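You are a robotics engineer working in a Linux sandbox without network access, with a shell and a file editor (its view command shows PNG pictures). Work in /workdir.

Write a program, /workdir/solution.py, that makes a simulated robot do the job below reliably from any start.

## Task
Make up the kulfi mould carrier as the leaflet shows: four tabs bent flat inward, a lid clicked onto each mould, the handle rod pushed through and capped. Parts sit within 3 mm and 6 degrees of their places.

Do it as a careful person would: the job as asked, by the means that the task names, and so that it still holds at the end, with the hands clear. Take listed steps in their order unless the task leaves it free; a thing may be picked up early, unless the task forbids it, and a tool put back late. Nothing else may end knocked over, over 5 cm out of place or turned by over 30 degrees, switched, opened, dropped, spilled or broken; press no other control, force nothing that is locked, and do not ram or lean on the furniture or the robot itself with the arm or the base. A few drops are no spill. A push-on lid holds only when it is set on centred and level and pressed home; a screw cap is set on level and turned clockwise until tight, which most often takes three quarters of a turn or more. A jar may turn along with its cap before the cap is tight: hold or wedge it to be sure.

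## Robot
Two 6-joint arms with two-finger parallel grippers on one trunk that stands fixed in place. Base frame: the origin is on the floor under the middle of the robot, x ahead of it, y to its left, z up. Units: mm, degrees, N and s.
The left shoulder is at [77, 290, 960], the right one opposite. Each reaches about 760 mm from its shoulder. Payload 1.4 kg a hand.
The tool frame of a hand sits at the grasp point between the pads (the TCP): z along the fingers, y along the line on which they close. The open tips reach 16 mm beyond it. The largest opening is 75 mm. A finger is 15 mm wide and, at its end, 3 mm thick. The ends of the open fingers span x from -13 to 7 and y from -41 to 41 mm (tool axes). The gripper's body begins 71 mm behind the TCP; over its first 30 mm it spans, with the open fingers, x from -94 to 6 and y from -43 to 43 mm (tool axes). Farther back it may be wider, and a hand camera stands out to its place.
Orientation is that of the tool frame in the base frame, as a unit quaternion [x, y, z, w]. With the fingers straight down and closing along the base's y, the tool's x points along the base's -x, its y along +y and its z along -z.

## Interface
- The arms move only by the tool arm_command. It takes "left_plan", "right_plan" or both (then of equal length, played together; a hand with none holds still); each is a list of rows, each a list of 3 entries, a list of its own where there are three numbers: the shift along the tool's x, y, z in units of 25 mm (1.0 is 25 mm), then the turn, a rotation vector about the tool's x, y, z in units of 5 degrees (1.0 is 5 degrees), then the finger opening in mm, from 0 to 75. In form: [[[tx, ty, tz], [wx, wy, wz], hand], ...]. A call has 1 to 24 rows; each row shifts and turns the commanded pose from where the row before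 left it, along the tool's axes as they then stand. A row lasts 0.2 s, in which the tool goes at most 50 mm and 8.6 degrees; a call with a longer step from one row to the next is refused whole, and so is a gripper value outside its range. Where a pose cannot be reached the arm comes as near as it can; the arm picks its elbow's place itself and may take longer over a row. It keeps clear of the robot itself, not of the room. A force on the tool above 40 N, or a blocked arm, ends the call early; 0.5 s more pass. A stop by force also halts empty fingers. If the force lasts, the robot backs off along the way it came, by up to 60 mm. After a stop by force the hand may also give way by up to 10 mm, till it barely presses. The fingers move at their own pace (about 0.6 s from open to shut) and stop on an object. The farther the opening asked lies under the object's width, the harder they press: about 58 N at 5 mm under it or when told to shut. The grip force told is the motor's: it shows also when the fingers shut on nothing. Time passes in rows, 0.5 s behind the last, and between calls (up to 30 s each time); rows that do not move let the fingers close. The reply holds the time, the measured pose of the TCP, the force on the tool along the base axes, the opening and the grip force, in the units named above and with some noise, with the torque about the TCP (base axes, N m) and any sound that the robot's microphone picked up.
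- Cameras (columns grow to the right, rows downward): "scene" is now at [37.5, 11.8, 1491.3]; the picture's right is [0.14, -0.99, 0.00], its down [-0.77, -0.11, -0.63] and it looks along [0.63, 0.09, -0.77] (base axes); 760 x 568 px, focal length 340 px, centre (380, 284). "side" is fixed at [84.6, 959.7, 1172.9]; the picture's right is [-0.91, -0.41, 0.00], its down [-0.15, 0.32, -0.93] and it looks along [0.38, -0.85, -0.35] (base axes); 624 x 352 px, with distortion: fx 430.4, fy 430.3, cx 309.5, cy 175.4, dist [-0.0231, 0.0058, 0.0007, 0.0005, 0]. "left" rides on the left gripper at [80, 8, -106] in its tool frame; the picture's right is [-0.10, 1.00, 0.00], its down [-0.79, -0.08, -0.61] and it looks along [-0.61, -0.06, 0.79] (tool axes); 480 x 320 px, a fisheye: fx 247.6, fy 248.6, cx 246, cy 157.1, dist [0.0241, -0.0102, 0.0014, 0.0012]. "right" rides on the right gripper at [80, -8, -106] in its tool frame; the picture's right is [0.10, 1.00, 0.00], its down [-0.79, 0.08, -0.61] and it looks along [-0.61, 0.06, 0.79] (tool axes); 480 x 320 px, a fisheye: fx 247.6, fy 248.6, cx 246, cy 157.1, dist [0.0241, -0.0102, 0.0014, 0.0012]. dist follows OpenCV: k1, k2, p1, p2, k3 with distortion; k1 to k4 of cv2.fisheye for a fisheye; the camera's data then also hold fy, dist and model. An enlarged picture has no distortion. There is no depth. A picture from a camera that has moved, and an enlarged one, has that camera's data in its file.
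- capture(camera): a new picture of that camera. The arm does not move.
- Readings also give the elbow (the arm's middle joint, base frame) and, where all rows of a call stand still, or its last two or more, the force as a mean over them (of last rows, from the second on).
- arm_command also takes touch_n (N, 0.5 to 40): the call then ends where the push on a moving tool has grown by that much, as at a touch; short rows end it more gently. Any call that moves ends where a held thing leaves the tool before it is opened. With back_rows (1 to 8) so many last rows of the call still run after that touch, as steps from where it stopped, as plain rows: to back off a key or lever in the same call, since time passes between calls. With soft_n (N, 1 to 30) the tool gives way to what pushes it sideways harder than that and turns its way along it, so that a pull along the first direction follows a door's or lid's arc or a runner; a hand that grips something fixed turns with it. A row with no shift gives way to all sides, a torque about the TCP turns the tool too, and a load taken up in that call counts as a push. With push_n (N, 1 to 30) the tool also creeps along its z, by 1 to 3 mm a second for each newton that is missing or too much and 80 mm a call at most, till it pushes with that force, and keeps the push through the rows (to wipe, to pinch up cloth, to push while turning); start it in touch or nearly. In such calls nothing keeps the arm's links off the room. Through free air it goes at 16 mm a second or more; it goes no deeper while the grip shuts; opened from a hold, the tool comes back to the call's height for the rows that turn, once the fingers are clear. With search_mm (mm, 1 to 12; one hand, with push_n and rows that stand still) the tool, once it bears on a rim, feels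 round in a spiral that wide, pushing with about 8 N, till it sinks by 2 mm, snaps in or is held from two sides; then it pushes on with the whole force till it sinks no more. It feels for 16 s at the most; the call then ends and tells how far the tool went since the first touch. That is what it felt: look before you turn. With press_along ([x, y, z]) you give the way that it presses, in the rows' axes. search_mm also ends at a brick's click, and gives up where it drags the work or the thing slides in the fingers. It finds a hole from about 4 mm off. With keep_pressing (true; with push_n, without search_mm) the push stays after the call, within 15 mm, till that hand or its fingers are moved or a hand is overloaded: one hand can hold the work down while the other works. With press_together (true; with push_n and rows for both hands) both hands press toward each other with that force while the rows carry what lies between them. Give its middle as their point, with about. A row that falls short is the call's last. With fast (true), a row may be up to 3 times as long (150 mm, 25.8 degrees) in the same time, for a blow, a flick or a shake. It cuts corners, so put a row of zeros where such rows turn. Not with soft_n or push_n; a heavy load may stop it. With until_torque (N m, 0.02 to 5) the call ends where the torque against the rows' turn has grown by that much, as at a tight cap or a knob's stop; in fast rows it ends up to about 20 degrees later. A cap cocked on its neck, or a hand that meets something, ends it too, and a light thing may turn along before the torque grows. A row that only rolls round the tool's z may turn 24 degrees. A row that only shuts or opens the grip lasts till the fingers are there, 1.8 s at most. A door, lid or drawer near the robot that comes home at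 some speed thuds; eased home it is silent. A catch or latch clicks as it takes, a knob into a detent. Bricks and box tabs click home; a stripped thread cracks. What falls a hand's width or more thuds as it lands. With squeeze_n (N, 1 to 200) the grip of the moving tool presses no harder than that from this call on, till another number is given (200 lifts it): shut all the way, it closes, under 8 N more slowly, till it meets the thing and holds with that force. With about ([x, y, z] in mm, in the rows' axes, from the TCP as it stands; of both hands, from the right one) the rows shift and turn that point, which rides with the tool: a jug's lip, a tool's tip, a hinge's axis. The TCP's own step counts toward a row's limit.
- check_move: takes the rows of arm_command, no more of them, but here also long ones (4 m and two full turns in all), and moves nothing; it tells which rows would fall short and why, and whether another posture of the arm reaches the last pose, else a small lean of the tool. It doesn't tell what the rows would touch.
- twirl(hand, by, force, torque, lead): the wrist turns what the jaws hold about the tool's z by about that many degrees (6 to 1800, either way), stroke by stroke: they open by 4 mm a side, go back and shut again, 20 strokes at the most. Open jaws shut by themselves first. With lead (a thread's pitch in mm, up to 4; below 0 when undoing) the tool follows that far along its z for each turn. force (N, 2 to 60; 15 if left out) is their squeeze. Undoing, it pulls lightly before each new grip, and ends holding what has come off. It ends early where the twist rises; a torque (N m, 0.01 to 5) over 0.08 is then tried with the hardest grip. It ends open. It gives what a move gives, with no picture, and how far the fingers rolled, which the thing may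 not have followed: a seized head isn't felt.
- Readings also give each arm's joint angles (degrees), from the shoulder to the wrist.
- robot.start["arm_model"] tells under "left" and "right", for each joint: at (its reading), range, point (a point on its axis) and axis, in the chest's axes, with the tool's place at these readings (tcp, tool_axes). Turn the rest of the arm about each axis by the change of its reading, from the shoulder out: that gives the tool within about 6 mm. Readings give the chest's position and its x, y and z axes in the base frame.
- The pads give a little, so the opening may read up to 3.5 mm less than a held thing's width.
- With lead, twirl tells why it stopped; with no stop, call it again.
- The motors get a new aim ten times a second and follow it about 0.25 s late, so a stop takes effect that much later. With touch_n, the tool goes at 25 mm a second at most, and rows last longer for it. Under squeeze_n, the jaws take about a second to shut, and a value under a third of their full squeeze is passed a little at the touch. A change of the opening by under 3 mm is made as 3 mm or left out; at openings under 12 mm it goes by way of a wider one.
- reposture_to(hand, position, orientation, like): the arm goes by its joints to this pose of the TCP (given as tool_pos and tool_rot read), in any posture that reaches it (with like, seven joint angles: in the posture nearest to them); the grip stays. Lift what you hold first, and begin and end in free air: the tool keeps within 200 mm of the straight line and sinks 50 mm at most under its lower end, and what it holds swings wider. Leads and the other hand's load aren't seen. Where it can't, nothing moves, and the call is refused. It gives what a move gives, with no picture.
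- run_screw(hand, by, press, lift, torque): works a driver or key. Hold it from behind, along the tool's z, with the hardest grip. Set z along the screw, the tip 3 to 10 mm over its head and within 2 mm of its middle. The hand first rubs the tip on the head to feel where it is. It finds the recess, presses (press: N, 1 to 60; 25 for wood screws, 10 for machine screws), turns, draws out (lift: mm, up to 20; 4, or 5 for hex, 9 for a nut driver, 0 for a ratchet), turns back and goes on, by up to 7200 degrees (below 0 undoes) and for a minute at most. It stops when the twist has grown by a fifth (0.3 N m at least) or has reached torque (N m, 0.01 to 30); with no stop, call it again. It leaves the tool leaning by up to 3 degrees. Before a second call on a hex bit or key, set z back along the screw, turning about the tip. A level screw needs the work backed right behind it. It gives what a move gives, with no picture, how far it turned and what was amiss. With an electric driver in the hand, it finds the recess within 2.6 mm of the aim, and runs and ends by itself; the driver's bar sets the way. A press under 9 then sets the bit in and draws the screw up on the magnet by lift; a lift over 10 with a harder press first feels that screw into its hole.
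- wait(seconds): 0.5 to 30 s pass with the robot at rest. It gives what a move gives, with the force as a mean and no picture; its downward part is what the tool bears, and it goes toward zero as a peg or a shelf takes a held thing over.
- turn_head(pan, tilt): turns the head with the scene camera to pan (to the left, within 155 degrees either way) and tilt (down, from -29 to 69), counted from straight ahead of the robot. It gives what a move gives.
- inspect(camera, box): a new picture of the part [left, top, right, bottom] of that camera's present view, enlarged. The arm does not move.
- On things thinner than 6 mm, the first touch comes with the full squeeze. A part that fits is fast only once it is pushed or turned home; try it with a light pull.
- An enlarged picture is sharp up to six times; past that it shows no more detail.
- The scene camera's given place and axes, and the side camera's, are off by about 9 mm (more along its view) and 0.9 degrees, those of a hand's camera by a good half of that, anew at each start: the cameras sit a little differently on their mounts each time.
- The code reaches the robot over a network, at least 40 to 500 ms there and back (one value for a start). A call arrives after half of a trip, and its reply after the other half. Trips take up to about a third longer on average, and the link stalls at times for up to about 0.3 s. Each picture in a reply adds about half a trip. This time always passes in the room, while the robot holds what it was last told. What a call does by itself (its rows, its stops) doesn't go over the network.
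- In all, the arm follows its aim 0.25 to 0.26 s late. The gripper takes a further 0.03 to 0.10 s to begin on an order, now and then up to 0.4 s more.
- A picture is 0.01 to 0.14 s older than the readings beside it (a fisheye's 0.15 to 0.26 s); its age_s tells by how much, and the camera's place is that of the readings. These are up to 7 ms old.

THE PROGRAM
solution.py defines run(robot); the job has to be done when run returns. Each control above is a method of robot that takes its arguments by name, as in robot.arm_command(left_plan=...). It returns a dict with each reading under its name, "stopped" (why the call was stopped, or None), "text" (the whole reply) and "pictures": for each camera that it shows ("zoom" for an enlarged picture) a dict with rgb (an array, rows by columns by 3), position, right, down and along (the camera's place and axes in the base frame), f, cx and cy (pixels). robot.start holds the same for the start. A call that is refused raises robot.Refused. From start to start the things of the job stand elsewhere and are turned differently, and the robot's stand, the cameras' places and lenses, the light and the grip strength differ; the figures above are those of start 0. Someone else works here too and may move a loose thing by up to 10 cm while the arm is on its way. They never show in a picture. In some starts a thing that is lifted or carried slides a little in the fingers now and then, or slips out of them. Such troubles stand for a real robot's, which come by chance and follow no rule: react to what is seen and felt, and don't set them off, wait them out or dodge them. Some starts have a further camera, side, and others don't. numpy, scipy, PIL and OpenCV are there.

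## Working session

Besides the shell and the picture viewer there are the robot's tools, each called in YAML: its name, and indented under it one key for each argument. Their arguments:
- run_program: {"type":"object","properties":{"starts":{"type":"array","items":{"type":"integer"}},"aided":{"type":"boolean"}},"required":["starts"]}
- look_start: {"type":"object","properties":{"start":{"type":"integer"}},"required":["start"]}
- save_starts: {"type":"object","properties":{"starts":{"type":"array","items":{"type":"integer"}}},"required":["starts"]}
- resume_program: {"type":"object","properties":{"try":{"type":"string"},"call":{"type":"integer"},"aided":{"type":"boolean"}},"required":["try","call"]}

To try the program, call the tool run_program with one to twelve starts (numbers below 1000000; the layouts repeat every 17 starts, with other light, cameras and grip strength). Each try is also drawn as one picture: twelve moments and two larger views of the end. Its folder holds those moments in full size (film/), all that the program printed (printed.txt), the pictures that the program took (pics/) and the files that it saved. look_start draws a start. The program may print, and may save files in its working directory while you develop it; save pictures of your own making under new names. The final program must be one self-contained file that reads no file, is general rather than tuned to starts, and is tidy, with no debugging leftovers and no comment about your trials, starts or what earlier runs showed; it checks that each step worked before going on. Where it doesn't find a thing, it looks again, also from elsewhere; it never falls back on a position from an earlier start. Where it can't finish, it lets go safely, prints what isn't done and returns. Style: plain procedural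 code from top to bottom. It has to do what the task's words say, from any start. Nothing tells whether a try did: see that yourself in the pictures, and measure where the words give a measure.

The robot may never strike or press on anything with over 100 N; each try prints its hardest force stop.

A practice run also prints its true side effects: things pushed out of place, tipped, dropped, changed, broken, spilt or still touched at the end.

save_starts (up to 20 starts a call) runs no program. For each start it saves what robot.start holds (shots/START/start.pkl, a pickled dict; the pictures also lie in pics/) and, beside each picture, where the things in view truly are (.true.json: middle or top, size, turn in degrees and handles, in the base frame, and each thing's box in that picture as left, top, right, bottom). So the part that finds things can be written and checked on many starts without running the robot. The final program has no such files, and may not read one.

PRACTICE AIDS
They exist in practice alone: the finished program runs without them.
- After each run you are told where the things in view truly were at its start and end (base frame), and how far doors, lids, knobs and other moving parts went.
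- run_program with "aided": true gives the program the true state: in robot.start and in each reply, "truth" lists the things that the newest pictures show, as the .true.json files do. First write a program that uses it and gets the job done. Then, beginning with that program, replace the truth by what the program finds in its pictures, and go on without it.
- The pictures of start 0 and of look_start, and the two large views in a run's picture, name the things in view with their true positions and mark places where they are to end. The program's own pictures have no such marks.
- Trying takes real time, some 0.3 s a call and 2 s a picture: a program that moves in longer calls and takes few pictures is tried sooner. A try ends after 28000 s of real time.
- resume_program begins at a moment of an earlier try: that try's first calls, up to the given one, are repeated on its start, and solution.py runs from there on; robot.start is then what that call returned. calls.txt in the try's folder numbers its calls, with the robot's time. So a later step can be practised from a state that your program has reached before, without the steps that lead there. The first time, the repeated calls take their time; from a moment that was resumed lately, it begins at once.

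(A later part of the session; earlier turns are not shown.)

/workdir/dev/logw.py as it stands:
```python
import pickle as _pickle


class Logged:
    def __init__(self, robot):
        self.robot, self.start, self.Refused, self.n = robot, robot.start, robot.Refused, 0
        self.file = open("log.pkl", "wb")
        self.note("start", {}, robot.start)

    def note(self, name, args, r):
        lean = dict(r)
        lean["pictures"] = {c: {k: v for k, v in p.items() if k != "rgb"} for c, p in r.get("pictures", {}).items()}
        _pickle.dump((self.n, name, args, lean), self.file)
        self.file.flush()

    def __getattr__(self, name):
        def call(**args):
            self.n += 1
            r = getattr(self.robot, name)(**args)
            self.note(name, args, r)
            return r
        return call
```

```bash
cd /workdir; wc -l dev/*.py; cat dev/build.sh
```

```text
   179 dev/arm.py
    93 dev/ba.py
   141 dev/base.py
   126 dev/base_old.py
    86 dev/devrun.py
    55 dev/dry.py
    28 dev/e_k.py
    18 dev/e_settle.py
    28 dev/exp.py
    47 dev/exp2.py
    34 dev/exp3.py
    34 dev/exp4.py
    85 dev/fit0.py
   565 dev/job.py
    22 dev/kin0.py
     8 dev/last.py
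    28 dev/layouts.py
    57 dev/lib.py
    42 dev/load.py
    22 dev/logw.py
    15 dev/mont.py
     9 dev/ov.py
   303 dev/plan.py
   184 dev/see.py
   161 dev/shape.py
   264 dev/steps.py
    12 dev/steps_log.py
    81 dev/survey.py
    24 dev/t1.py
    17 dev/t10.py
    11 dev/t11.py
    30 dev/t12.py
    15 dev/t13.py
    16 dev/t14.py
    12 dev/t15.py
    14 dev/t16.py
    19 dev/t17.py
    15 dev/t18.py
    17 dev/t19.py
    20 dev/t2.py
     7 dev/t20.py
    12 dev/t21.py
    14 dev/t22.py
     9 dev/t23.py
    26 dev/t24.py
    13 dev/t25.py
    37 dev/t3.py
    33 dev/t4.py
    20 dev/t5.py
    54 dev/t6.py
    11 dev/t7.py
    24 dev/t8.py
    33 dev/t9.py
    30 dev/t9b.py
     8 dev/texts.py
     8 dev/v1.py
  3276 total
#!/bin/bash
cd /workdir/dev
cat base.py shape.py see.py survey.py arm.py plan.py steps.py $(ls job.py 2>/dev/null) logw.py devrun.py ${1:-exp.py} > ../solution.py
python -c "import ast;ast.parse(open('/workdir/solution.py').read())"
```

```bash
cd /workdir/dev; cat base.py shape.py
```

```text
import numpy as np
import cv2
from scipy.spatial import ConvexHull
from scipy.spatial.transform import Rotation

SIDES = {"left": 1.0, "right": -1.0}
UP = np.array([0.0, 0.0, 1.0])


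def unit(v):
    v = np.asarray(v, float)
    return v / np.maximum(np.linalg.norm(v, axis=-1, keepdims=True), 1e-12)


def turn(v):
    return cv2.Rodrigues(np.radians(np.array(v, float)))[0]


def turn_vector(R):
    return np.degrees(Rotation.from_matrix(R).as_rotvec())


def frame(R=None, p=(0, 0, 0)):
    T = np.eye(4)
    if R is not None:
        T[:3, :3] = R
    T[:3, 3] = p
    return T


def inv(T):
    return frame(T[:3, :3].T, -T[:3, :3].T @ T[:3, 3])


def apply(T, P):
    return np.asarray(P, float) @ T[:3, :3].T + T[:3, 3]


def moved(T, x):
    """T shifted by x[:3] and turned about its own origin by x[3:], both along the outer axes."""
    return frame(turn(x[3:6]) @ T[:3, :3], T[:3, 3] + x[:3])


def difference(A, B):
    return np.r_[A[:3, 3] - B[:3, 3], turn_vector(A[:3, :3] @ B[:3, :3].T)]


def shifted(T, d):
    return frame(T[:3, :3], T[:3, 3] + np.asarray(d, float))


def blend(A, B, t):
    return frame(A[:3, :3] @ turn(t * turn_vector(A[:3, :3].T @ B[:3, :3])), A[:3, 3] + t * (B[:3, 3] - A[:3, 3]))


def swung(T, point, v):
    """T turned about point by the rotation vector v."""
    return frame(turn(v), np.array(point) - turn(v) @ point) @ T


def gap(A, B):
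    return np.linalg.norm(A[:3, 3] - B[:3, 3]), np.linalg.norm(turn_vector(A[:3, :3].T @ B[:3, :3]))


def hand_axes(azimuth, tilt, roll=0.0):
    return turn([0, 0, azimuth]) @ turn([0, 180 - tilt, 0]) @ turn([0, 0, roll])


LOW = np.array([-148.0, -88, 2, -88, 2, -118])
HIGH = np.array([173.0, 118, 175, 88, 178, 118])


def link_frames(side, q):
    s = SIDES[side]
    steps = [((60, 300 * s, 960), (0, 0, -s * q[0])), ((20, 0, 0), (0, q[1], 0)), ((0, 0, 264), (0, q[2], 0)),
             ((-60, 0, 245), (0, q[3], 0)), ((0, 0, 74), (-s * (q[4] - 90), 0, 0)), ((0, 0, 0), (0, 0, -s * q[5])),
             ((44, 0, 166.3), (0, 0, 0))]
    T, out = np.eye(4), []
    for p, v in steps:
        T = T @ frame(turn(v), p)
        out.append(T)
    return out


def joints_for(side, T):
    s = SIDES[side]
    w = apply(T, [-44, 0, -166.3]) - [60, 300 * s, 960]
    a = np.arctan2(w[1], w[0])
    R = turn([0, 0, -np.degrees(a)]) @ T[:3, :3]
    pitch = np.arctan2(R[0, 2], R[2, 2]) % (2 * np.pi)
    lean = -np.arcsin(np.clip(R[1, 2], -1, 1))
    rest = turn([-np.degrees(lean), 0, 0]) @ turn([0, -np.degrees(pitch), 0]) @ R
    r, h = np.hypot(w[0], w[1]) - 20 - 74 * np.sin(pitch), w[2] - 74 * np.cos(pitch)
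    fore, kink = np.hypot(60, 245), np.arctan2(60, 245)
    c = (r * r + h * h - 264 ** 2 - fore ** 2) / (2 * 264 * fore)
    if abs(c) > 1:
        return None
    bend = np.arccos(c)
    shoulder = np.arctan2(r, h) - np.arctan2(fore * np.sin(bend), 264 + fore * c)
    q = np.degrees([-s * a, shoulder, bend + kink, pitch - shoulder - bend - kink, np.pi / 2 - s * lean,
                    -s * np.arctan2(rest[1, 0], rest[0, 0])])
    return (q + 180) % 360 - 180


def read_pose(r, side):
    return frame(Rotation.from_quat(r[side + "_tool_rot"]).as_matrix(), r[side + "_tool_pos"])


def read_joints(r, side):
    return np.delete(np.array(r[side + "_joint angles"], float), 2)


def camera_pose(pic):
    U, _, V = np.linalg.svd(np.array([pic["right"], pic["down"], pic["along"]], float).T)
    return frame(U @ V, pic["position"])


def to_pixels(pic, C):
    C = np.asarray(C, float)
    if pic.get("model") == "fisheye":
        rho = np.maximum(np.hypot(C[..., 0], C[..., 1]), 1e-9)
        th = np.arctan2(rho, C[..., 2])
        k = pic["dist"]
        t2 = th * th
        m = th * (1 + t2 * (k[0] + t2 * (k[1] + t2 * (k[2] + t2 * k[3])))) / rho
    else:
        m = 1 / np.maximum(C[..., 2], 1e-3)
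    return np.stack([pic["cx"] + pic["f"] * m * C[..., 0], pic["cy"] + pic.get("fy", pic["f"]) * m * C[..., 1]], -1)


def to_rays(pic, uv):
    uv = np.asarray(uv, float)
    x, y = (uv[..., 0] - pic["cx"]) / pic["f"], (uv[..., 1] - pic["cy"]) / pic.get("fy", pic["f"])
    if pic.get("model") != "fisheye":
        return unit(np.stack([x, y, np.ones_like(x)], -1))
    d = np.maximum(np.hypot(x, y), 1e-9)
    th, k = d.copy(), pic["dist"]
    for _ in range(6):
        t2 = th * th
        th = d / (1 + t2 * (k[0] + t2 * (k[1] + t2 * (k[2] + t2 * k[3]))))
    return np.stack([np.sin(th) * x / d, np.sin(th) * y / d, np.cos(th)], -1)


# ---------------------------------------------------------------- the parts: outlines to look for, solids to avoid

TABLE = 760.0
HOLES = [(x, y) for x in (-58.0, 0.0, 58.0) for y in (-33.0, 33.0)]
TABS = [(x, y) for x in (-100.0, 100.0) for y in (-42.0, 42.0)]
EAR, EYE, WALL, DECK, TAB_TOP = 110.7, 84.0, 50.0, 51.3, 72.0
MOULD_HEIGHT, LID_HEIGHT, CAP_HEIGHT, SHAFT = 87.0, 12.0, 16.0, 238.0
PLAIN, GOLD, RED, DARK = np.array([[0, 0, 0], [0.4, 0.4, -0.8], [0.8, -0.6, -0.2], [-0.33, -0.33, -0.33]])
PROFILES = {"lid": [(22.8, 0), (22.1, 10.5), (20.5, 12)], "cap": [(9.8, 0), (9.8, 14.3), (8.2, 16)],
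            "mould": [(13, 0), (20, 75), (20, 87)], "head": [(8.2, -16), (9.8, -14.3), (9.8, 0)],
            "shaft": [(4, 0), (4, 235.5), (2, 238)]}


def line(a, b, count, tone=PLAIN):
    a, b = np.array(a, float), np.array(b, float)
    t = (np.arange(count) + 0.8) / (count + 0.6)
    return np.hstack([a + np.outer(t, b - a), np.tile(np.r_[unit(b - a), tone], (count, 1))])


def ring(centre, radius, count, tone=PLAIN, u=(1, 0, 0), v=(0, 1, 0)):
    a = np.arange(count) * 2 * np.pi / count
    out, along = np.outer(np.cos(a), u) + np.outer(np.sin(a), v), np.outer(-np.sin(a), u) + np.outer(np.cos(a), v)
    return np.hstack([np.array(centre) + radius * out, along, np.tile(tone, (count, 1))])


def silhouette(profile, eye, count, tone):
    """Outline of a convex turned part as seen from eye."""
    P = np.array(profile, float)
    normals = np.vstack([[0, -1], unit(np.diff(P, axis=0)[:, ::-1] * [1, -1]), [0, 1]])
    parts = []
    for (r, z), below, above in zip(P, normals, normals[1:]):
        M = ring((0, 0, z), r, count, tone)
        view = np.c_[M[:, :2] @ eye[:2] / r - r, np.full(count, eye[2] - z)]
        parts.append(M[(view @ below) * (view @ above) < 0])
    for a, b, n in zip(P, P[1:], normals[1:]):
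        c = (a[0] - n[1] * (eye[2] - a[1]) / n[0]) / max(np.hypot(eye[0], eye[1]), 1e-6)
        if abs(c) < 1 and b[1] - a[1] > 5:
            for angle in np.arctan2(eye[1], eye[0]) + np.arccos(c) * np.array([-1, 1]):
                w = np.array([np.cos(angle), np.sin(angle)])
                parts.append(line([*a[0] * w, a[1]], [*b[0] * w, b[1]], int(2 + (b[1] - a[1]) / 7), tone))
    return np.vstack(parts)


def plate_outline():
    M = [ring((x, y, 0), 18.5, 20) for x, y in HOLES]
    for x, y in TABS:
        for e in (-1, 1):
            M += [line((x + 1.9 * e, y - 7, 0), (x + 1.9 * e, y + 7, 0), 3), line((x - 1, y + 8.3 * e, 0), (x + 1, y + 8.3 * e, 0), 1)]
    for s in (-1, 1):
        x = s * EAR
        M += [line((-111, 62.5 * s, 0), (111, 62.5 * s, 0), 26), line((x, -9, 95), (x, 9, 95), 4),
              ring((x, 0, EYE), 4.5, 10, PLAIN, (0, 1, 0), (0, 0, 1))]
        for t in (-1, 1):
            M += [line((111 * s, 15 * t, 0), (111 * s, 62.5 * t, 0), 7), line((x, 12.5 * t, 0), (x, 12.5 * t, 92), 12)]
    return np.vstack(M)


def pan_outline():
    M = []
    for s in (-1, 1):
        x = 100 * s
        M += [line((-100, 60 * s, 15), (100, 60 * s, 15), 26), line((-100, 60.5 * s, 0.3), (100, 60.5 * s, 0.3), 12),
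              line((x, -60, 0.3), (x, 60, 0.3), 8), line((x, -34, WALL), (x, 34, WALL), 10)]
        for t in (-1, 1):
            M += [line((x, 50 * t, WALL), (x, 60 * t, WALL), 2), line((x, 60 * t, 15), (x, 60 * t, WALL), 5)]
    return np.vstack(M)


def tab_outline():
    M = [line((0, -3, 22), (0, 3, 22), 2)]
    for e in (-1, 1):
        M += [line((0, 7 * e, 3), (0, 7 * e, 18), 4), line((0, 7 * e, 18), (0, 3 * e, 22), 1)]
    return np.vstack(M)


def block_outline():
    M = [ring((x, y, 28), 15.8, 16, DARK) for x in (-62, 0, 62) for y in (-32, 32)]
    for s in (-1, 1):
        M += [line((-95, 62.5 * s, 28), (95, 62.5 * s, 28), 20), line((95 * s, -62.5, 28), (95 * s, 62.5, 28), 14)]
    return np.vstack(M)


def polyline(corners, count, tone=PLAIN):
    return np.vstack([line(a, b, count, tone) for a, b in zip(corners, corners[1:])])


def carried(T, M):
    return np.hstack([apply(T, M[:, :3]), M[:, 3:6] @ T[:3, :3].T, M[:, 6:]])


OUTLINES = {"plate": plate_outline(), "block": block_outline(), "tab": tab_outline(),
            "leaflet": polyline([(0, -210, 1), (0, 210, 1), (150, 210, 260), (150, -210, 260), (0, -210, 1)], 16),
            "beam": polyline([(90, -100, 80), (0, -100, 80), (0, -100, 0), (0, 100, 0), (150, 100, 0), (300, 100, 0)], 12, DARK)}
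OUTLINES["pan"] = np.vstack([pan_outline()] + [carried(frame(None, (x, y, WALL)), tab_outline()) for x, y in TABS])


def outline(kind, eye):
    """Edge samples (point, tangent, colour inside) of a part in its own frame."""
    if kind == "lid":
        return silhouette(PROFILES["lid"], eye, 48, GOLD)
    if kind == "cap":
        return silhouette(PROFILES["cap"], eye, 32, RED)
    if kind == "rod":
        return np.vstack([silhouette(PROFILES["head"], eye, 32, RED), silhouette(PROFILES["shaft"], eye, 12, PLAIN)])
    if kind == "mould":
        return ring((0, 0, MOULD_HEIGHT), 18.0, 40, DARK)
    return OUTLINES.get(kind, np.zeros((0, 9)))


def convex(corners):
    corners = np.array(corners, float)
    centre = (corners.min(0) + corners.max(0)) / 2
    return {"faces": np.unique(ConvexHull(corners).equations.round(5), axis=0), "centre": centre,
            "radius": np.linalg.norm(corners - centre, axis=1).max(), "corners": corners}


def box(xs, ys, zs):
    return convex([(x, y, z) for x in xs for y in ys for z in zs])


def drum(profile):
    return convex(np.vstack([ring((0, 0, z), r, 12)[:, :3] for r, z in profile]))


SOLIDS = {"lid": [drum([(23, 0), (23, 12)])], "cap": [drum([(10, 0), (10, 16)])], "mould": [drum(PROFILES["mould"])],
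          "rod": [drum([(10, -16), (10, 0)]), drum([(4, 0), (4, SHAFT)])],
          "plate": [box((-111, 111), (-62.5, 62.5), (-1, 0))] + [box((x - 0.5, x + 0.5), (-12.5, 12.5), (0, 95)) for x in (-EAR, EAR)],
          "pan": [box((x - 0.5, x + 0.5), (-60, 60), (0, WALL)) for x in (-100, 100)]
          + [box((-100, 100), (y - 0.5, y + 0.5), (0, 15)) for y in (-60, 60)]
          + [box((x - 0.5, x + 0.5), (y - 7, y + 7), (WALL, TAB_TOP)) for x, y in TABS],
          "tab": [box((-0.5, 0.5), (-7, 7), (0, 22))],
          "stand": [box((-105, 105), (-60, 60), (0, 16))],
          "cradle": [box((x - 13, x + 13), (-24, 24), (0, 27)) for x in (46, 176)] + [box((46, 176), (-14, 14), (0, 9))],
          "block": [box((-95, 95), (-62.5, 62.5), (0, 28))],
          "leaflet": [convex([(x, y, z) for x, z in ((0, 0), (150, 260), (170, 0)) for y in (-210, 210)])],
          "beam": [box((0, 700), (-100, 100), (0, 84)),
                   convex([(x, y, z) for x in (100, 530) for y, z in ((85, 84), (-100, 84), (-100, 330))])]}


FINGER_Z = (16, 8, -2, -14, -30, -48, -71)
FINGER_BACK = (-5.3, -10.9, -20.3, -31.3, -45.1, -64, -90)
FINGER_THICK = (2.85, 4.1, 6.1, 7.7, 15, 22.5, 25)
HAND_BODY = [box((-94, 6), (-45, 45), (-100, -71)), box((-75, -13), (-31, 31), (-200, -100)),
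             box((-98, 75), (-14, 14), (-128, -110)), box((72, 102), (-23, 23), (-134, -100))]


def finger_solids(width):
    pieces = []
    for s in (-1, 1):
        cuts = [[(6, s * width / 2, z), (6, s * (width / 2 + t), z), (x, s * width / 2, z), (x, s * (width / 2 + 0.4 * t + 1), z)]
                for z, x, t in zip(FINGER_Z, FINGER_BACK, FINGER_THICK)]
        pieces += [convex(sum(cuts[:4], [])), convex(sum(cuts[3:], []))]
    return pieces


def finger_outline(s, width):
    back = [(x, s * (width / 2 + y), z) for x, y, z in zip(FINGER_BACK, (0.2, 0, 0.2, 1, 1.9), FINGER_Z)]
    outer = [(6, s * (width / 2 + t), z) for t, z in zip(FINGER_THICK[:6], FINGER_Z)]
    return np.vstack([polyline(back, 6, DARK), polyline(outer, 6, DARK), line(back[0], (6, back[0][1], 16), 4, DARK)])
```

```bash
cd /workdir/dev; cat see.py survey.py arm.py
```

```text
# ---------------------------------------------------------------- fitting outlines to pictures

MIDDLES = {"lid": (0, 0, 6), "cap": (0, 0, 8), "rod": (0, 0, -8), "mould": (0, 0, MOULD_HEIGHT), "beam": (60, 0, 40)}


def make_view(pic):
    view = dict(pic)
    view["soft"] = cv2.GaussianBlur(np.asarray(pic["rgb"], np.float32)[..., :3] + 25, (0, 0), 0.7)
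    return view


def in_picture(view, uv, border=3):
    h, w = view["soft"].shape[:2]
    return (uv[..., 0] > border) & (uv[..., 0] < w - 1 - border) & (uv[..., 1] > border) & (uv[..., 1] < h - 1 - border)


def sample(image, uv):
    uv = np.asarray(uv, np.float32)
    return cv2.remap(image, uv[..., 0], uv[..., 1], cv2.INTER_LINEAR, borderMode=cv2.BORDER_REPLICATE)


def hidden(P, eye, blocker, grow):
    """Which points lie behind the solids of blocker, grown by grow."""
    back = inv(blocker["pose"])
    P, eye = apply(back, P), apply(back, eye)
    length = np.linalg.norm(eye - P, axis=1)
    out = np.zeros(len(P), bool)
    for piece in blocker.get("solids") or SOLIDS[blocker["kind"]]:
        F = piece["faces"]
        a, b = P @ F[:, :3].T + F[:, 3] - grow, F[:, :3] @ eye + F[:, 3] - grow
        t = a / np.where(abs(a - b) < 1e-9, 1e-9, a - b)
        enter, leave = np.where(a > 0, t, 0).max(1), np.where(b > 0, t, 1).min(1)
        out |= ~((a > 0) & (b > 0)).any(1) & (enter < leave) & (leave * length > 4)
    return out


def visible_outline(thing, eye, blockers):
    own = thing["outline"] if "outline" in thing else outline(thing["kind"], apply(inv(thing["pose"]), eye))
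    M = carried(thing["pose"], own)
    keep = np.ones(len(M), bool)
    for b in blockers:
        if b is not thing or b["kind"] in ("plate", "pan"):
            keep &= ~hidden(M[:, :3], eye, b, b.get("blur", 1.0) if b is not thing else -0.3)
    return M[keep]


def project(view, camera, M, middle):
    """Pixels of edge samples, their outward normals and the pixels' motion along these for a shift of the samples."""
    C = apply(inv(camera), M[:, :3])
    uv = to_pixels(view, C)
    slope = np.stack([to_pixels(view, C + 0.1 * axis) - uv for axis in camera[:3, :3]], -1) / 0.1
    along = unit(np.einsum("nij,nj->ni", slope, M[:, 3:6]))
    n = np.c_[along[:, 1], -along[:, 0]]
    if middle is not None:
        n *= np.where(((uv - to_pixels(view, apply(inv(camera), middle))) * n).sum(1) < 0, -1, 1)[:, None]
    elif len(n):
        n *= -1
    return uv, n, np.einsum("ni,nij->nj", n, slope), in_picture(view, uv) & (C[:, 2] > 15)


def middle_of(thing):
    middle = thing.get("middle", MIDDLES.get(thing["kind"]))
    return None if middle is None else apply(thing["pose"], middle)


def find_edges(view, uv, n, tone, reach):
    """Offset along n to the likeliest edge within reach pixels, and its strength between 0 and 1."""
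    s = np.arange(-np.ceil(reach.max()) - 3, np.ceil(reach.max()) + 3.1, 0.5)
    across = np.c_[n[:, 1], -n[:, 0]]
    strip = sum(sample(view["soft"], (uv + k * across)[:, None] + s[:, None] * n[:, None]) for k in (-1.2, 0, 1.2)) / 3
    plain, g, s = strip[:, :-2] - strip[:, 2:], np.log(strip[:, :-2] / strip[:, 2:]), s[1:-1]
    grey = g.mean(2)
    g = np.where(tone.any(1)[:, None], np.maximum((g * tone[:, None]).sum(2), 0),
                 np.sqrt(grey ** 2 + 6 * ((g - grey[..., None]) ** 2).sum(2)))
    x = s / reach[:, None]
    score = ((g >= np.roll(g, 1, 1)) & (g > np.roll(g, -1, 1)) & (abs(x) <= 1)) * g / (g + 0.1) * np.exp(-x * x)
    i, k = np.arange(len(g)), np.clip(score.argmax(1), 3, len(s) - 4)
    strength = g[i, k] * (score.max(1) > 0) * (g[i, k] > 0.015)
    slope = (plain * plain[i, k][:, None]).sum(2)
    k = k - 2 + slope[i[:, None], k[:, None] + np.arange(-2, 3)].argmax(1)
    a, b, c = slope[i, k - 1], slope[i, k], slope[i, k + 1]
    return s[k] + np.clip(0.25 * (a - c) / np.minimum(a - 2 * b + c, -1e-6), -0.3, 0.3), strength / (strength + 0.04)


def adjust(views, camera, camera_spread, loose, blockers, reaches):
    """Fits the camera and the things of loose, a list of (thing, spreads along its own axes), to edges in the views.

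    Moves the things, notes how well each matches, and returns the camera with the information gained on it."""
    size = 6 + 6 * len(loose)
    prior = np.diag(np.r_[np.zeros(6), np.ravel([1 / np.square(s) for _, s in loose])])
    prior[:6, :6] = np.linalg.inv(camera_spread)
    first, starts, x = camera, [t["pose"] for t, _ in loose], np.zeros(size)
    for reach in reaches:
        blocks = []
        for k, (thing, _) in enumerate(loose):
            M = visible_outline(thing, camera[:3, 3], blockers)
            good, seen, R = 0, 0, starts[k][:3, :3]
            for view in views:
                uv, n, g, ok = project(view, camera, M, middle_of(thing))
                if ok.sum() < 4:
                    continue
                P, g = M[ok, :3], g[ok]
                scale = view["f"] / np.linalg.norm(P - camera[:3, 3], axis=1)
                span = np.clip(reach * scale, 1.8, 25)
                off, weight = find_edges(view, uv[ok], n[ok], M[ok, 6:], span)
                J = np.hstack([-g, -np.radians(np.cross(P - camera[:3, 3], g)), g @ R,
                               np.radians(np.cross(P - thing["pose"][:3, 3], g)) @ R])
                blocks.append((np.r_[0:6, 6 + 6 * k:12 + 6 * k], J, off, weight, span / 3.5))
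                good, seen = good + ((weight > 0.35) & (abs(off) < np.maximum(0.9, 0.7 * scale))).sum(), seen + ok.sum()
            thing["match"], thing["seen"] = good / max(seen, 1), seen
        step, H = np.zeros(size), prior
        for sweep in range(4):
            H, b = prior.copy(), -prior @ x
            for columns, J, off, weight, soft in blocks:
                w = weight / (1 + ((J @ step[columns] - off) / soft / (1 if sweep else 2.5)) ** 2) / np.maximum(soft, 0.8) ** 2
                H[np.ix_(columns, columns)] += J.T @ (w[:, None] * J)
                b[columns] += J.T @ (w * off)
            step = np.linalg.solve(H, b)
        x += step
        camera = moved(first, x[:6])
        for k, (thing, _) in enumerate(loose):
            thing["pose"] = starts[k] @ moved(np.eye(4), x[6 + 6 * k:12 + 6 * k])
    return camera, np.linalg.inv(np.linalg.inv(H)[:6, :6]) - prior[:6, :6]


def edge_field(view, tone, blur):
    """Edge directions as two planes: plain gradients for a colour, doubled angles for edges of any kind."""
    key = (tuple(tone), round(blur, 1))
    if key not in view:
        image = cv2.GaussianBlur(np.log(view["soft"]), (0, 0), 0.8)
        gx, gy = cv2.Sobel(image, -1, 1, 0) / 8, cv2.Sobel(image, -1, 0, 1) / 8
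        if tone.any():
            field = -np.dstack([gx @ tone, gy @ tone])
            field /= np.linalg.norm(field, axis=2, keepdims=True) + 0.06
        else:
            gx, gy = [3 * g - 2 * g.mean(2, keepdims=True) for g in (gx, gy)]
            field = np.dstack([(gx * gx - gy * gy).mean(2), 2 * (gx * gy).mean(2)])
            field /= np.linalg.norm(field, axis=2, keepdims=True) + 0.001
        view[key] = cv2.GaussianBlur(field.astype(np.float32), (0, 0), blur)
    return view[key]


def scan(view, camera, thing, shifts, step, blockers=()):
    """Edge support for the thing at each of the shifts of its pose."""
    probe = dict(thing, pose=shifted(thing["pose"], shifts.mean(0)))
    M = visible_outline(probe, camera[:3, 3], [probe, *blockers])
    if len(M) < 4:
        return np.zeros(len(shifts))
    M = M[::max(1, len(M) // 70)]
    n = project(view, camera, M, middle_of(probe))[1]
    R = camera[:3, :3]
    C = ((shifts - shifts.mean(0)) @ R)[:, None].astype(np.float32) + apply(inv(camera), M[:, :3]).astype(np.float32)
    uv = to_pixels(view, C)
    blur = max(0.8, 0.55 * step * view["f"] / np.linalg.norm(probe["pose"][:3, 3] - camera[:3, 3]))
    total = 0
    for tone in np.unique(M[:, 6:], axis=0):
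        some = (M[:, 6:] == tone).all(1)
        a, b = n[some].T
        want = np.c_[a, b] if tone.any() else np.c_[a * a - b * b, 2 * a * b]
        support = (sample(edge_field(view, tone, blur), uv[:, some]) * want.astype(np.float32)).sum(2)
        total = total + (support * in_picture(view, uv[:, some])).sum(1)
    return total / len(M)


def candidates(views, camera, kind, poses, area, step, count, apart):
    """The best supported poses of a kind: each of poses shifted over area, ((x0, x1), (y0, y1))."""
    grid = np.array([(x, y, 0) for x in np.arange(*area[0], step) for y in np.arange(*area[1], step)], float)
    found = []
    for view in views:
        inside = grid[in_picture(view, to_pixels(view, apply(inv(camera), grid + poses[0][:3, 3])), 0)]
        for shifts in np.array_split(inside, len(inside) // 8000 + 1) if len(inside) else []:
            for pose in poses:
                score = scan(view, camera, {"kind": kind, "pose": pose}, shifts, step)
                for _ in range(count if len(poses) < 4 else 1):
                    k = score.argmax()
                    found.append((score[k], shifted(pose, shifts[k])))
                    score[np.linalg.norm(shifts - shifts[k], axis=1) < apart] = -1
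    best = []
    for score, pose in sorted(found, key=lambda f: -f[0]):
        if len(best) < count and all(gap(pose, b["pose"])[0] > apart or gap(pose, b["pose"])[1] > 5 for b in best):
            best.append({"kind": kind, "pose": pose, "support": score})
    return best


# ---------------------------------------------------------------- finding the parts from the head

WORK_AREA = ((290, 790), (-520, 760))
STILL = np.eye(6) * 1e-8
STANDING = [10, 10, 0.05, 0.01, 0.01, 4]
SPREADS = {"plate": [10, 10, 3, 0.5, 3, 4], "rod": [0.1, 10, 10, 4, 0.2, 1]}
FILL = {"lid": (GOLD, 9, 20, 70, 0.3), "cap": (RED, 12, 7, 40, 0.3), "mould": (DARK, MOULD_HEIGHT, 13, 25, 0.45)}


def upright(x, y, z=TABLE, yaw=0.0):
    return frame(turn([0, 0, yaw]), (x, y, z))


def has_its_colour(views, camera, thing, blockers):
    """Whether the inside of a lid, cap or mould's mouth is gold, red or dark, where it shows."""
    tone, z, radius, share, least = FILL[thing["kind"]]
    P = apply(thing["pose"], np.vstack([ring((0, 0, z), radius * k, 12)[:, :3] for k in (0.5, 1)]))
    for b in blockers:
        if b is not thing:
            P = P[~hidden(P, camera[:3, 3], b, 1.0)]
    values = []
    for view in views:
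        uv = to_pixels(view, apply(inv(camera), P))
        uv = uv[in_picture(view, uv)]
        if len(uv):
            usual = np.percentile(view["soft"][::8, ::8].reshape(-1, 3), 60, axis=0)
            values += list(np.log(sample(view["soft"], uv[None])[0] / usual) @ tone)
    return len(values) > 3 and np.percentile(values, share) > least


def best_fit(views, camera, guesses, spread, blockers):
    for thing in guesses:
        adjust(views, camera, STILL, [(thing, spread)], blockers + [thing], [8, 6, 4, 3, 2, 1.5])
    return max(guesses, key=lambda t: t["match"] * min(t["seen"], 60), default={"match": 0})


def find_large(views, camera, kind, area, blockers, loose_height=False):
    yaws = range(-20, 21, 4) if kind in ("leaflet", "beam") else range(0, 180, 5)
    lies = ((0, 17), (6, 13), (-6, 13)) if kind == "plate" else ((0, 0),)
    poses = [frame(turn([0, 0, yaw]) @ turn([0, tilt, 0]), (0, 0, TABLE + z)) for yaw in yaws for tilt, z in lies]
    guesses = candidates(views, camera, kind, poses, area, 8 if kind in ("leaflet", "beam") else 5, 4, 15)
    spread = np.maximum(SPREADS.get(kind, STANDING), [0, 0, 12, 1, 1, 0] if loose_height else 0)
    thing = best_fit(views, camera, guesses, spread, blockers)
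    return thing if thing["match"] > 0.5 else None


def find_round(views, camera, kind, area, blockers, count):
    found = []
    for thing in candidates(views, camera, kind, [upright(0, 0)], area, 2.5, 30 if kind == "mould" else 2 * count + 2, 16):
        if has_its_colour(views, camera, thing, blockers):
            adjust(views, camera, STILL, [(thing, SPREADS.get(kind, STANDING))], blockers, [4, 3, 2, 1.5, 1.5])
            if thing["match"] > (0.8 if kind == "mould" else 0.4) and thing["seen"] > 9 and has_its_colour(views, camera, thing, blockers):
                found.append(thing)
    kept = []
    for thing in sorted(found, key=lambda t: -t["match"]):
        if all(np.linalg.norm((thing["pose"] - k["pose"])[:2, 3]) > 20 for k in kept):
            kept.append(thing)
    return kept[:count]


def find_rod(views, camera, area, blockers):
    guesses = []
    for spot in candidates(views, camera, "cap", [upright(0, 0, TABLE + 12)], area, 2.5, 5, 20):
        x, y = spot["pose"][:2, 3]
        lying = [frame(turn([0, 0, yaw]) @ turn([0, 90, 0]), (0, 0, TABLE + 20)) for yaw in np.arange(0, 360, 2.0)]
        guesses += candidates(views, camera, "rod", lying, ((x - 16, x + 17), (y - 16, y + 17)), 3, 1, 10)
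    rod = best_fit(views, camera, sorted(guesses, key=lambda t: -t["support"])[:3], SPREADS["rod"], blockers)
    return rod if rod["match"] > 0.45 else None


def level_camera(views, camera, things):
    """The head camera's true height and lean, from the sizes of parts that stand level on the table."""
    for thing in things:
        if thing["kind"] != "plate":
            p, R = thing["pose"][:3, 3], thing["pose"][:3, :3]
            p = p + (p - camera[:3, 3]) * (TABLE - p[2]) / (p[2] - camera[2, 3])
            thing["pose"] = upright(*p, np.degrees(np.arctan2(R[1, 0], R[0, 0])))
    loose = [(t, np.array(SPREADS.get(t["kind"], STANDING)) * [4, 4, 2, 1, 1, 1]) for t in things]
    return adjust(views, camera, np.diag([0.01, 0.01, 15, 1, 1, 0.001]) ** 2, loose, things, [6, 5, 4, 3, 2, 2, 1.5, 1.5])[0]


# ---------------------------------------------------------------- where a hand truly is

# An arm's errors: base (6), joint zeros (6), camera mount (6), play of the joints (6).
ERROR_SPREAD = np.r_[12, 12, 2, 0.12, 0.12, 1, 0.6, 0.8, 1.5, 2, 1, 3, 3, 3, 5, 0.3, 0.3, 0.3, 0.04, 0.03, 0.03, 0.05, 0.15, 0.15]
PLAY = 0.13
UNMODELLED = np.diag([0.6, 0.6, 0.6, 0.12, 0.12, 0.12]) ** 2


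def new_arm(side, start):
    pose = read_pose(start, side)
    errors = np.zeros(24)
    errors[18] = PLAY
    return {"side": side, "aim": pose, "read": pose, "grip": 75.0, "width": start[side + "_width"], "load": None,
            "mount": inv(pose) @ camera_pose(start["pictures"][side]), "errors": errors, "spread": np.diag(ERROR_SPREAD ** 2),
            "fix": np.eye(4), "q": joints_for(side, pose), "lag": np.zeros(6), "hang": np.zeros(6),
            "force": np.zeros(3)}


def base_of(arm, errors):
    pivot = frame(None, (400, 0, 850))
    return moved(pivot, errors[:6]) @ inv(pivot)


def modelled_hand(arm, errors):
    return base_of(arm, errors) @ link_frames(arm["side"], arm["q"] + errors[6:12] - errors[18:] * arm["lag"])[-1]


def modelled_camera(arm, errors):
    return modelled_hand(arm, errors) @ moved(arm["mount"], errors[12:18])


def hand_pose(arm):
    return arm["fix"] @ modelled_hand(arm, arm["errors"])


def hand_body(arm, pose=None):
    return {"kind": "hand", "pose": hand_pose(arm) if pose is None else pose, "blur": 2.5,
            "solids": finger_solids(arm["width"]) + HAND_BODY[:2]}


def carried_thing(arm):
    arm["load"]["pose"] = hand_pose(arm) @ arm["hold"]
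    return arm["load"]


def note_joints(arm, q):
    if q is not None:
        arm["lag"], arm["q"] = np.clip(arm["lag"] + (q - arm["q"]) / PLAY, -1, 1), q


def camera_slopes(arm, errors):
    camera = modelled_camera(arm, errors)
    return camera, np.array([difference(modelled_camera(arm, errors + 0.05 * e), camera) / 0.05 for e in np.eye(24)]).T


def learn(arm, camera, information):
    """Updates the arm's errors with a camera pose that was measured against the parts."""
    noise = np.linalg.inv(information + 1e-4 * np.eye(6)) + UNMODELLED
    errors, P = arm["errors"], arm["spread"]
    for _ in range(2):
        expected, H = camera_slopes(arm, errors)
        gain = P @ H.T @ np.linalg.inv(H @ P @ H.T + noise)
        errors = arm["errors"] + gain @ (difference(camera, expected) + H @ (errors - arm["errors"]))
    arm["errors"], arm["spread"] = errors, P - gain @ H @ P


def fit_mount(arm, views):
    """Finds how the camera sits on the hand from the outline of the open fingers."""
    fingers = [{"kind": "finger", "pose": np.eye(4), "outline": finger_outline(s, arm["width"]),
                "middle": (-8, s * (arm["width"] / 2 + 6), -20)} for s in (-1, 1)]
    shifts = np.array([(x, y, 0.0) for x in range(-14, 15) for y in range(-10, 11)])
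    support = sum(scan(v, arm["mount"], f, shifts, 1.5) for f in fingers for v in views)
    spread = np.diag(ERROR_SPREAD[12:18] ** 2)
    mount, information = adjust(views, shifted(arm["mount"], -shifts[support.argmax()]), 2 * spread,
                                [(f, [1e-3] * 6) for f in fingers], [], [3, 3, 2, 2, 1.5, 1, 1])
    if min(f["match"] for f in fingers) < 0.35:
        return False
    noise = np.linalg.inv(information + 1e-4 * np.eye(6)) + np.diag([0.4, 0.3, 0.6, 0.3, 0.3, 0.3]) ** 2
    gain = spread @ np.linalg.inv(spread + noise)
    arm["errors"][12:18], arm["spread"][12:18, 12:18] = gain @ difference(mount, arm["mount"]), spread - gain @ spread
    return True


def in_sight(view, camera, things):
    out = []
    for t in things:
        M = outline(t["kind"], apply(inv(t["pose"]), camera[:3, 3]))
        C = apply(inv(camera) @ t["pose"], M[:, :3])
        if (in_picture(view, to_pixels(view, C)) & (C[:, 2] > 15) & (np.linalg.norm(C, axis=1) < 520)).sum() > 8:
            out.append(t)
    return out


def rough_camera(view, camera, marks, blockers, far):
    """The turn and shift of a hand camera, within far, that lay the known parts best over its picture."""
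    steps = np.linspace(-far, far, 33)
    shifts = np.array([(x, y, 0.0) for x in steps for y in steps])
    best = (-np.inf, camera)
    for roll in np.linspace(-far / 6, far / 6, 9 if far > 20 else 3):
        tried = moved(camera, np.r_[0, 0, 0, 0, 0, roll])
        support = sum(scan(view, tried, t, shifts, far / 8, blockers) * min(len(visible_outline(t, tried[:3, 3], blockers)), 120) for t in marks)
        if support.max() > best[0]:
            best = (support.max(), shifted(tried, -shifts[support.argmax()]))
    return best[1]


def match_of(things):
    return sum(t["match"] * t["seen"] for t in things) / max(sum(t["seen"] for t in things), 1)


def fit_camera(arm, views, things, focus, far, reaches):
    """One try to fit a hand's camera, on copies of the things. Returns the camera, its information, the marks and the focus."""
    expected, H = camera_slopes(arm, arm["errors"])
    spread = H @ arm["spread"] @ H.T + UNMODELLED * (3 if far else 1)
    others = [dict(t) for t in in_sight(views[0], expected, things) if all(t is not f for f, _ in focus)]
    marks = [t for t in others if t["kind"] not in ("leaflet", "beam") and "seat" not in t]
    focus = [(dict(t), s) for t, s in focus]
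    blockers = others + [t for t, _ in focus] + ([carried_thing(arm)] if arm["load"] else []) + [hand_body(arm)]
    start = rough_camera(views[0], expected, marks + [t for t, _ in focus], blockers[-1:], far) if far and (marks or focus) else expected
    blockers[-1]["pose"] = start @ inv(expected) @ blockers[-1]["pose"]
    loose = [(t, np.array([0.5, 0.5, 0.4, 0.15, 0.15, 0.15]) * (3 if t["kind"] == "rod" else t.get("doubt", 1))) for t in marks]
    return (*adjust(views, start, spread, loose + focus, blockers, reaches), marks, [t for t, _ in focus])


def place_hand(arm, views, things, focus=()):
    """Fits the hand's camera to the known parts, and the things of focus, (thing, spreads), to the pictures."""
    note_joints(arm, joints_for(arm["side"], camera_pose(views[0]) @ inv(arm["mount"])))
    arm["fix"] = np.eye(4)
    H = camera_slopes(arm, arm["errors"])[1]
    spread = H @ arm["spread"] @ H.T
    fine = [4, 3, 2, 1.5, 1]
    tries = [(0, fine), (0, [8, 6, 5] + fine), (12, [5] + fine)]
    if np.sqrt(np.trace(spread[:3, :3])) + 4 * np.sqrt(np.trace(spread[3:, 3:])) > 5:
        tries = [(48, [10, 10, 7, 5] + fine)] + tries
    best = (-1, None)
    for far, reaches in tries:
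        fit = fit_camera(arm, views, things, focus, far, reaches)
        score = (match_of(fit[2] + fit[3]) + match_of(fit[3] or fit[2])) / 2
        if score > best[0] + 0.04:
            best = (score, fit)
        if best[0] > 0.8:
            break
    camera, information, marks, found = best[1]
    for (thing, _), copy in zip(focus, found):
        thing.update(copy)
    seen = sum(t["seen"] for t in marks)
    if match_of(marks) > 0.55 and seen > 60:
        learn(arm, camera, information)
    arm["fix"] = camera @ inv(modelled_camera(arm, arm["errors"]))
    return match_of(marks), seen


HOLD_SPREADS = {"lid": [2, 0.3, 1.5, 0.6, 2.5, 1], "mould": [2, 0.3, 2, 0.4, 3, 1], "cap": [2, 0.3, 1.5, 0.6, 4, 1],
                "plate": [1, 2, 3, 2, 2, 1], "pan": [1, 2, 3, 2, 2, 1], "rod": [2, 0.3, 3, 0.4, 3, 1]}


def fit_hold(arm, views, hold, reaches):
    kind, mount = arm["load"]["kind"], moved(arm["mount"], arm["errors"][12:18])
    thing = {"kind": kind, "pose": hold}
    if kind == "mould":
        body = silhouette(PROFILES[kind], apply(inv(hold), mount[:3, 3]), 32, PLAIN)
        thing["outline"] = np.vstack([outline(kind, UP), body[body[:, 2] < 74]])
    adjust(views, mount, STILL, [(thing, HOLD_SPREADS[kind])], [thing, dict(hand_body(arm, np.eye(4)), blur=1.2)], reaches)
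    return thing


def fit_load(arm, views):
    """Measures how the carried thing sits in the fingers, where it may have slid or turned. Returns how well it matches."""
    best = fit_hold(arm, views, arm["hold"], [5, 4, 3, 2, 1.5, 1, 1])
    if best["match"] < 0.8:
        down = unit(-hand_pose(arm)[2, :3] * [1, 0, 1])
        holds = [swung(shifted(arm["hold"], slide * down), (0, 0, 6), (0, angle, 0)) for slide in (0, 4, 8, 12, 16) for angle in (0, -9, 9)]
        other = max((fit_hold(arm, views, hold, [3, 3, 2, 1.5, 1]) for hold in holds), key=lambda t: t["match"])
        best = fit_hold(arm, views, other["pose"], [2, 1.5, 1, 1]) if other["match"] > best["match"] + 0.08 else best
    if best["match"] > 0.45:
        arm["hold"] = best["pose"]
    return best["match"]
```

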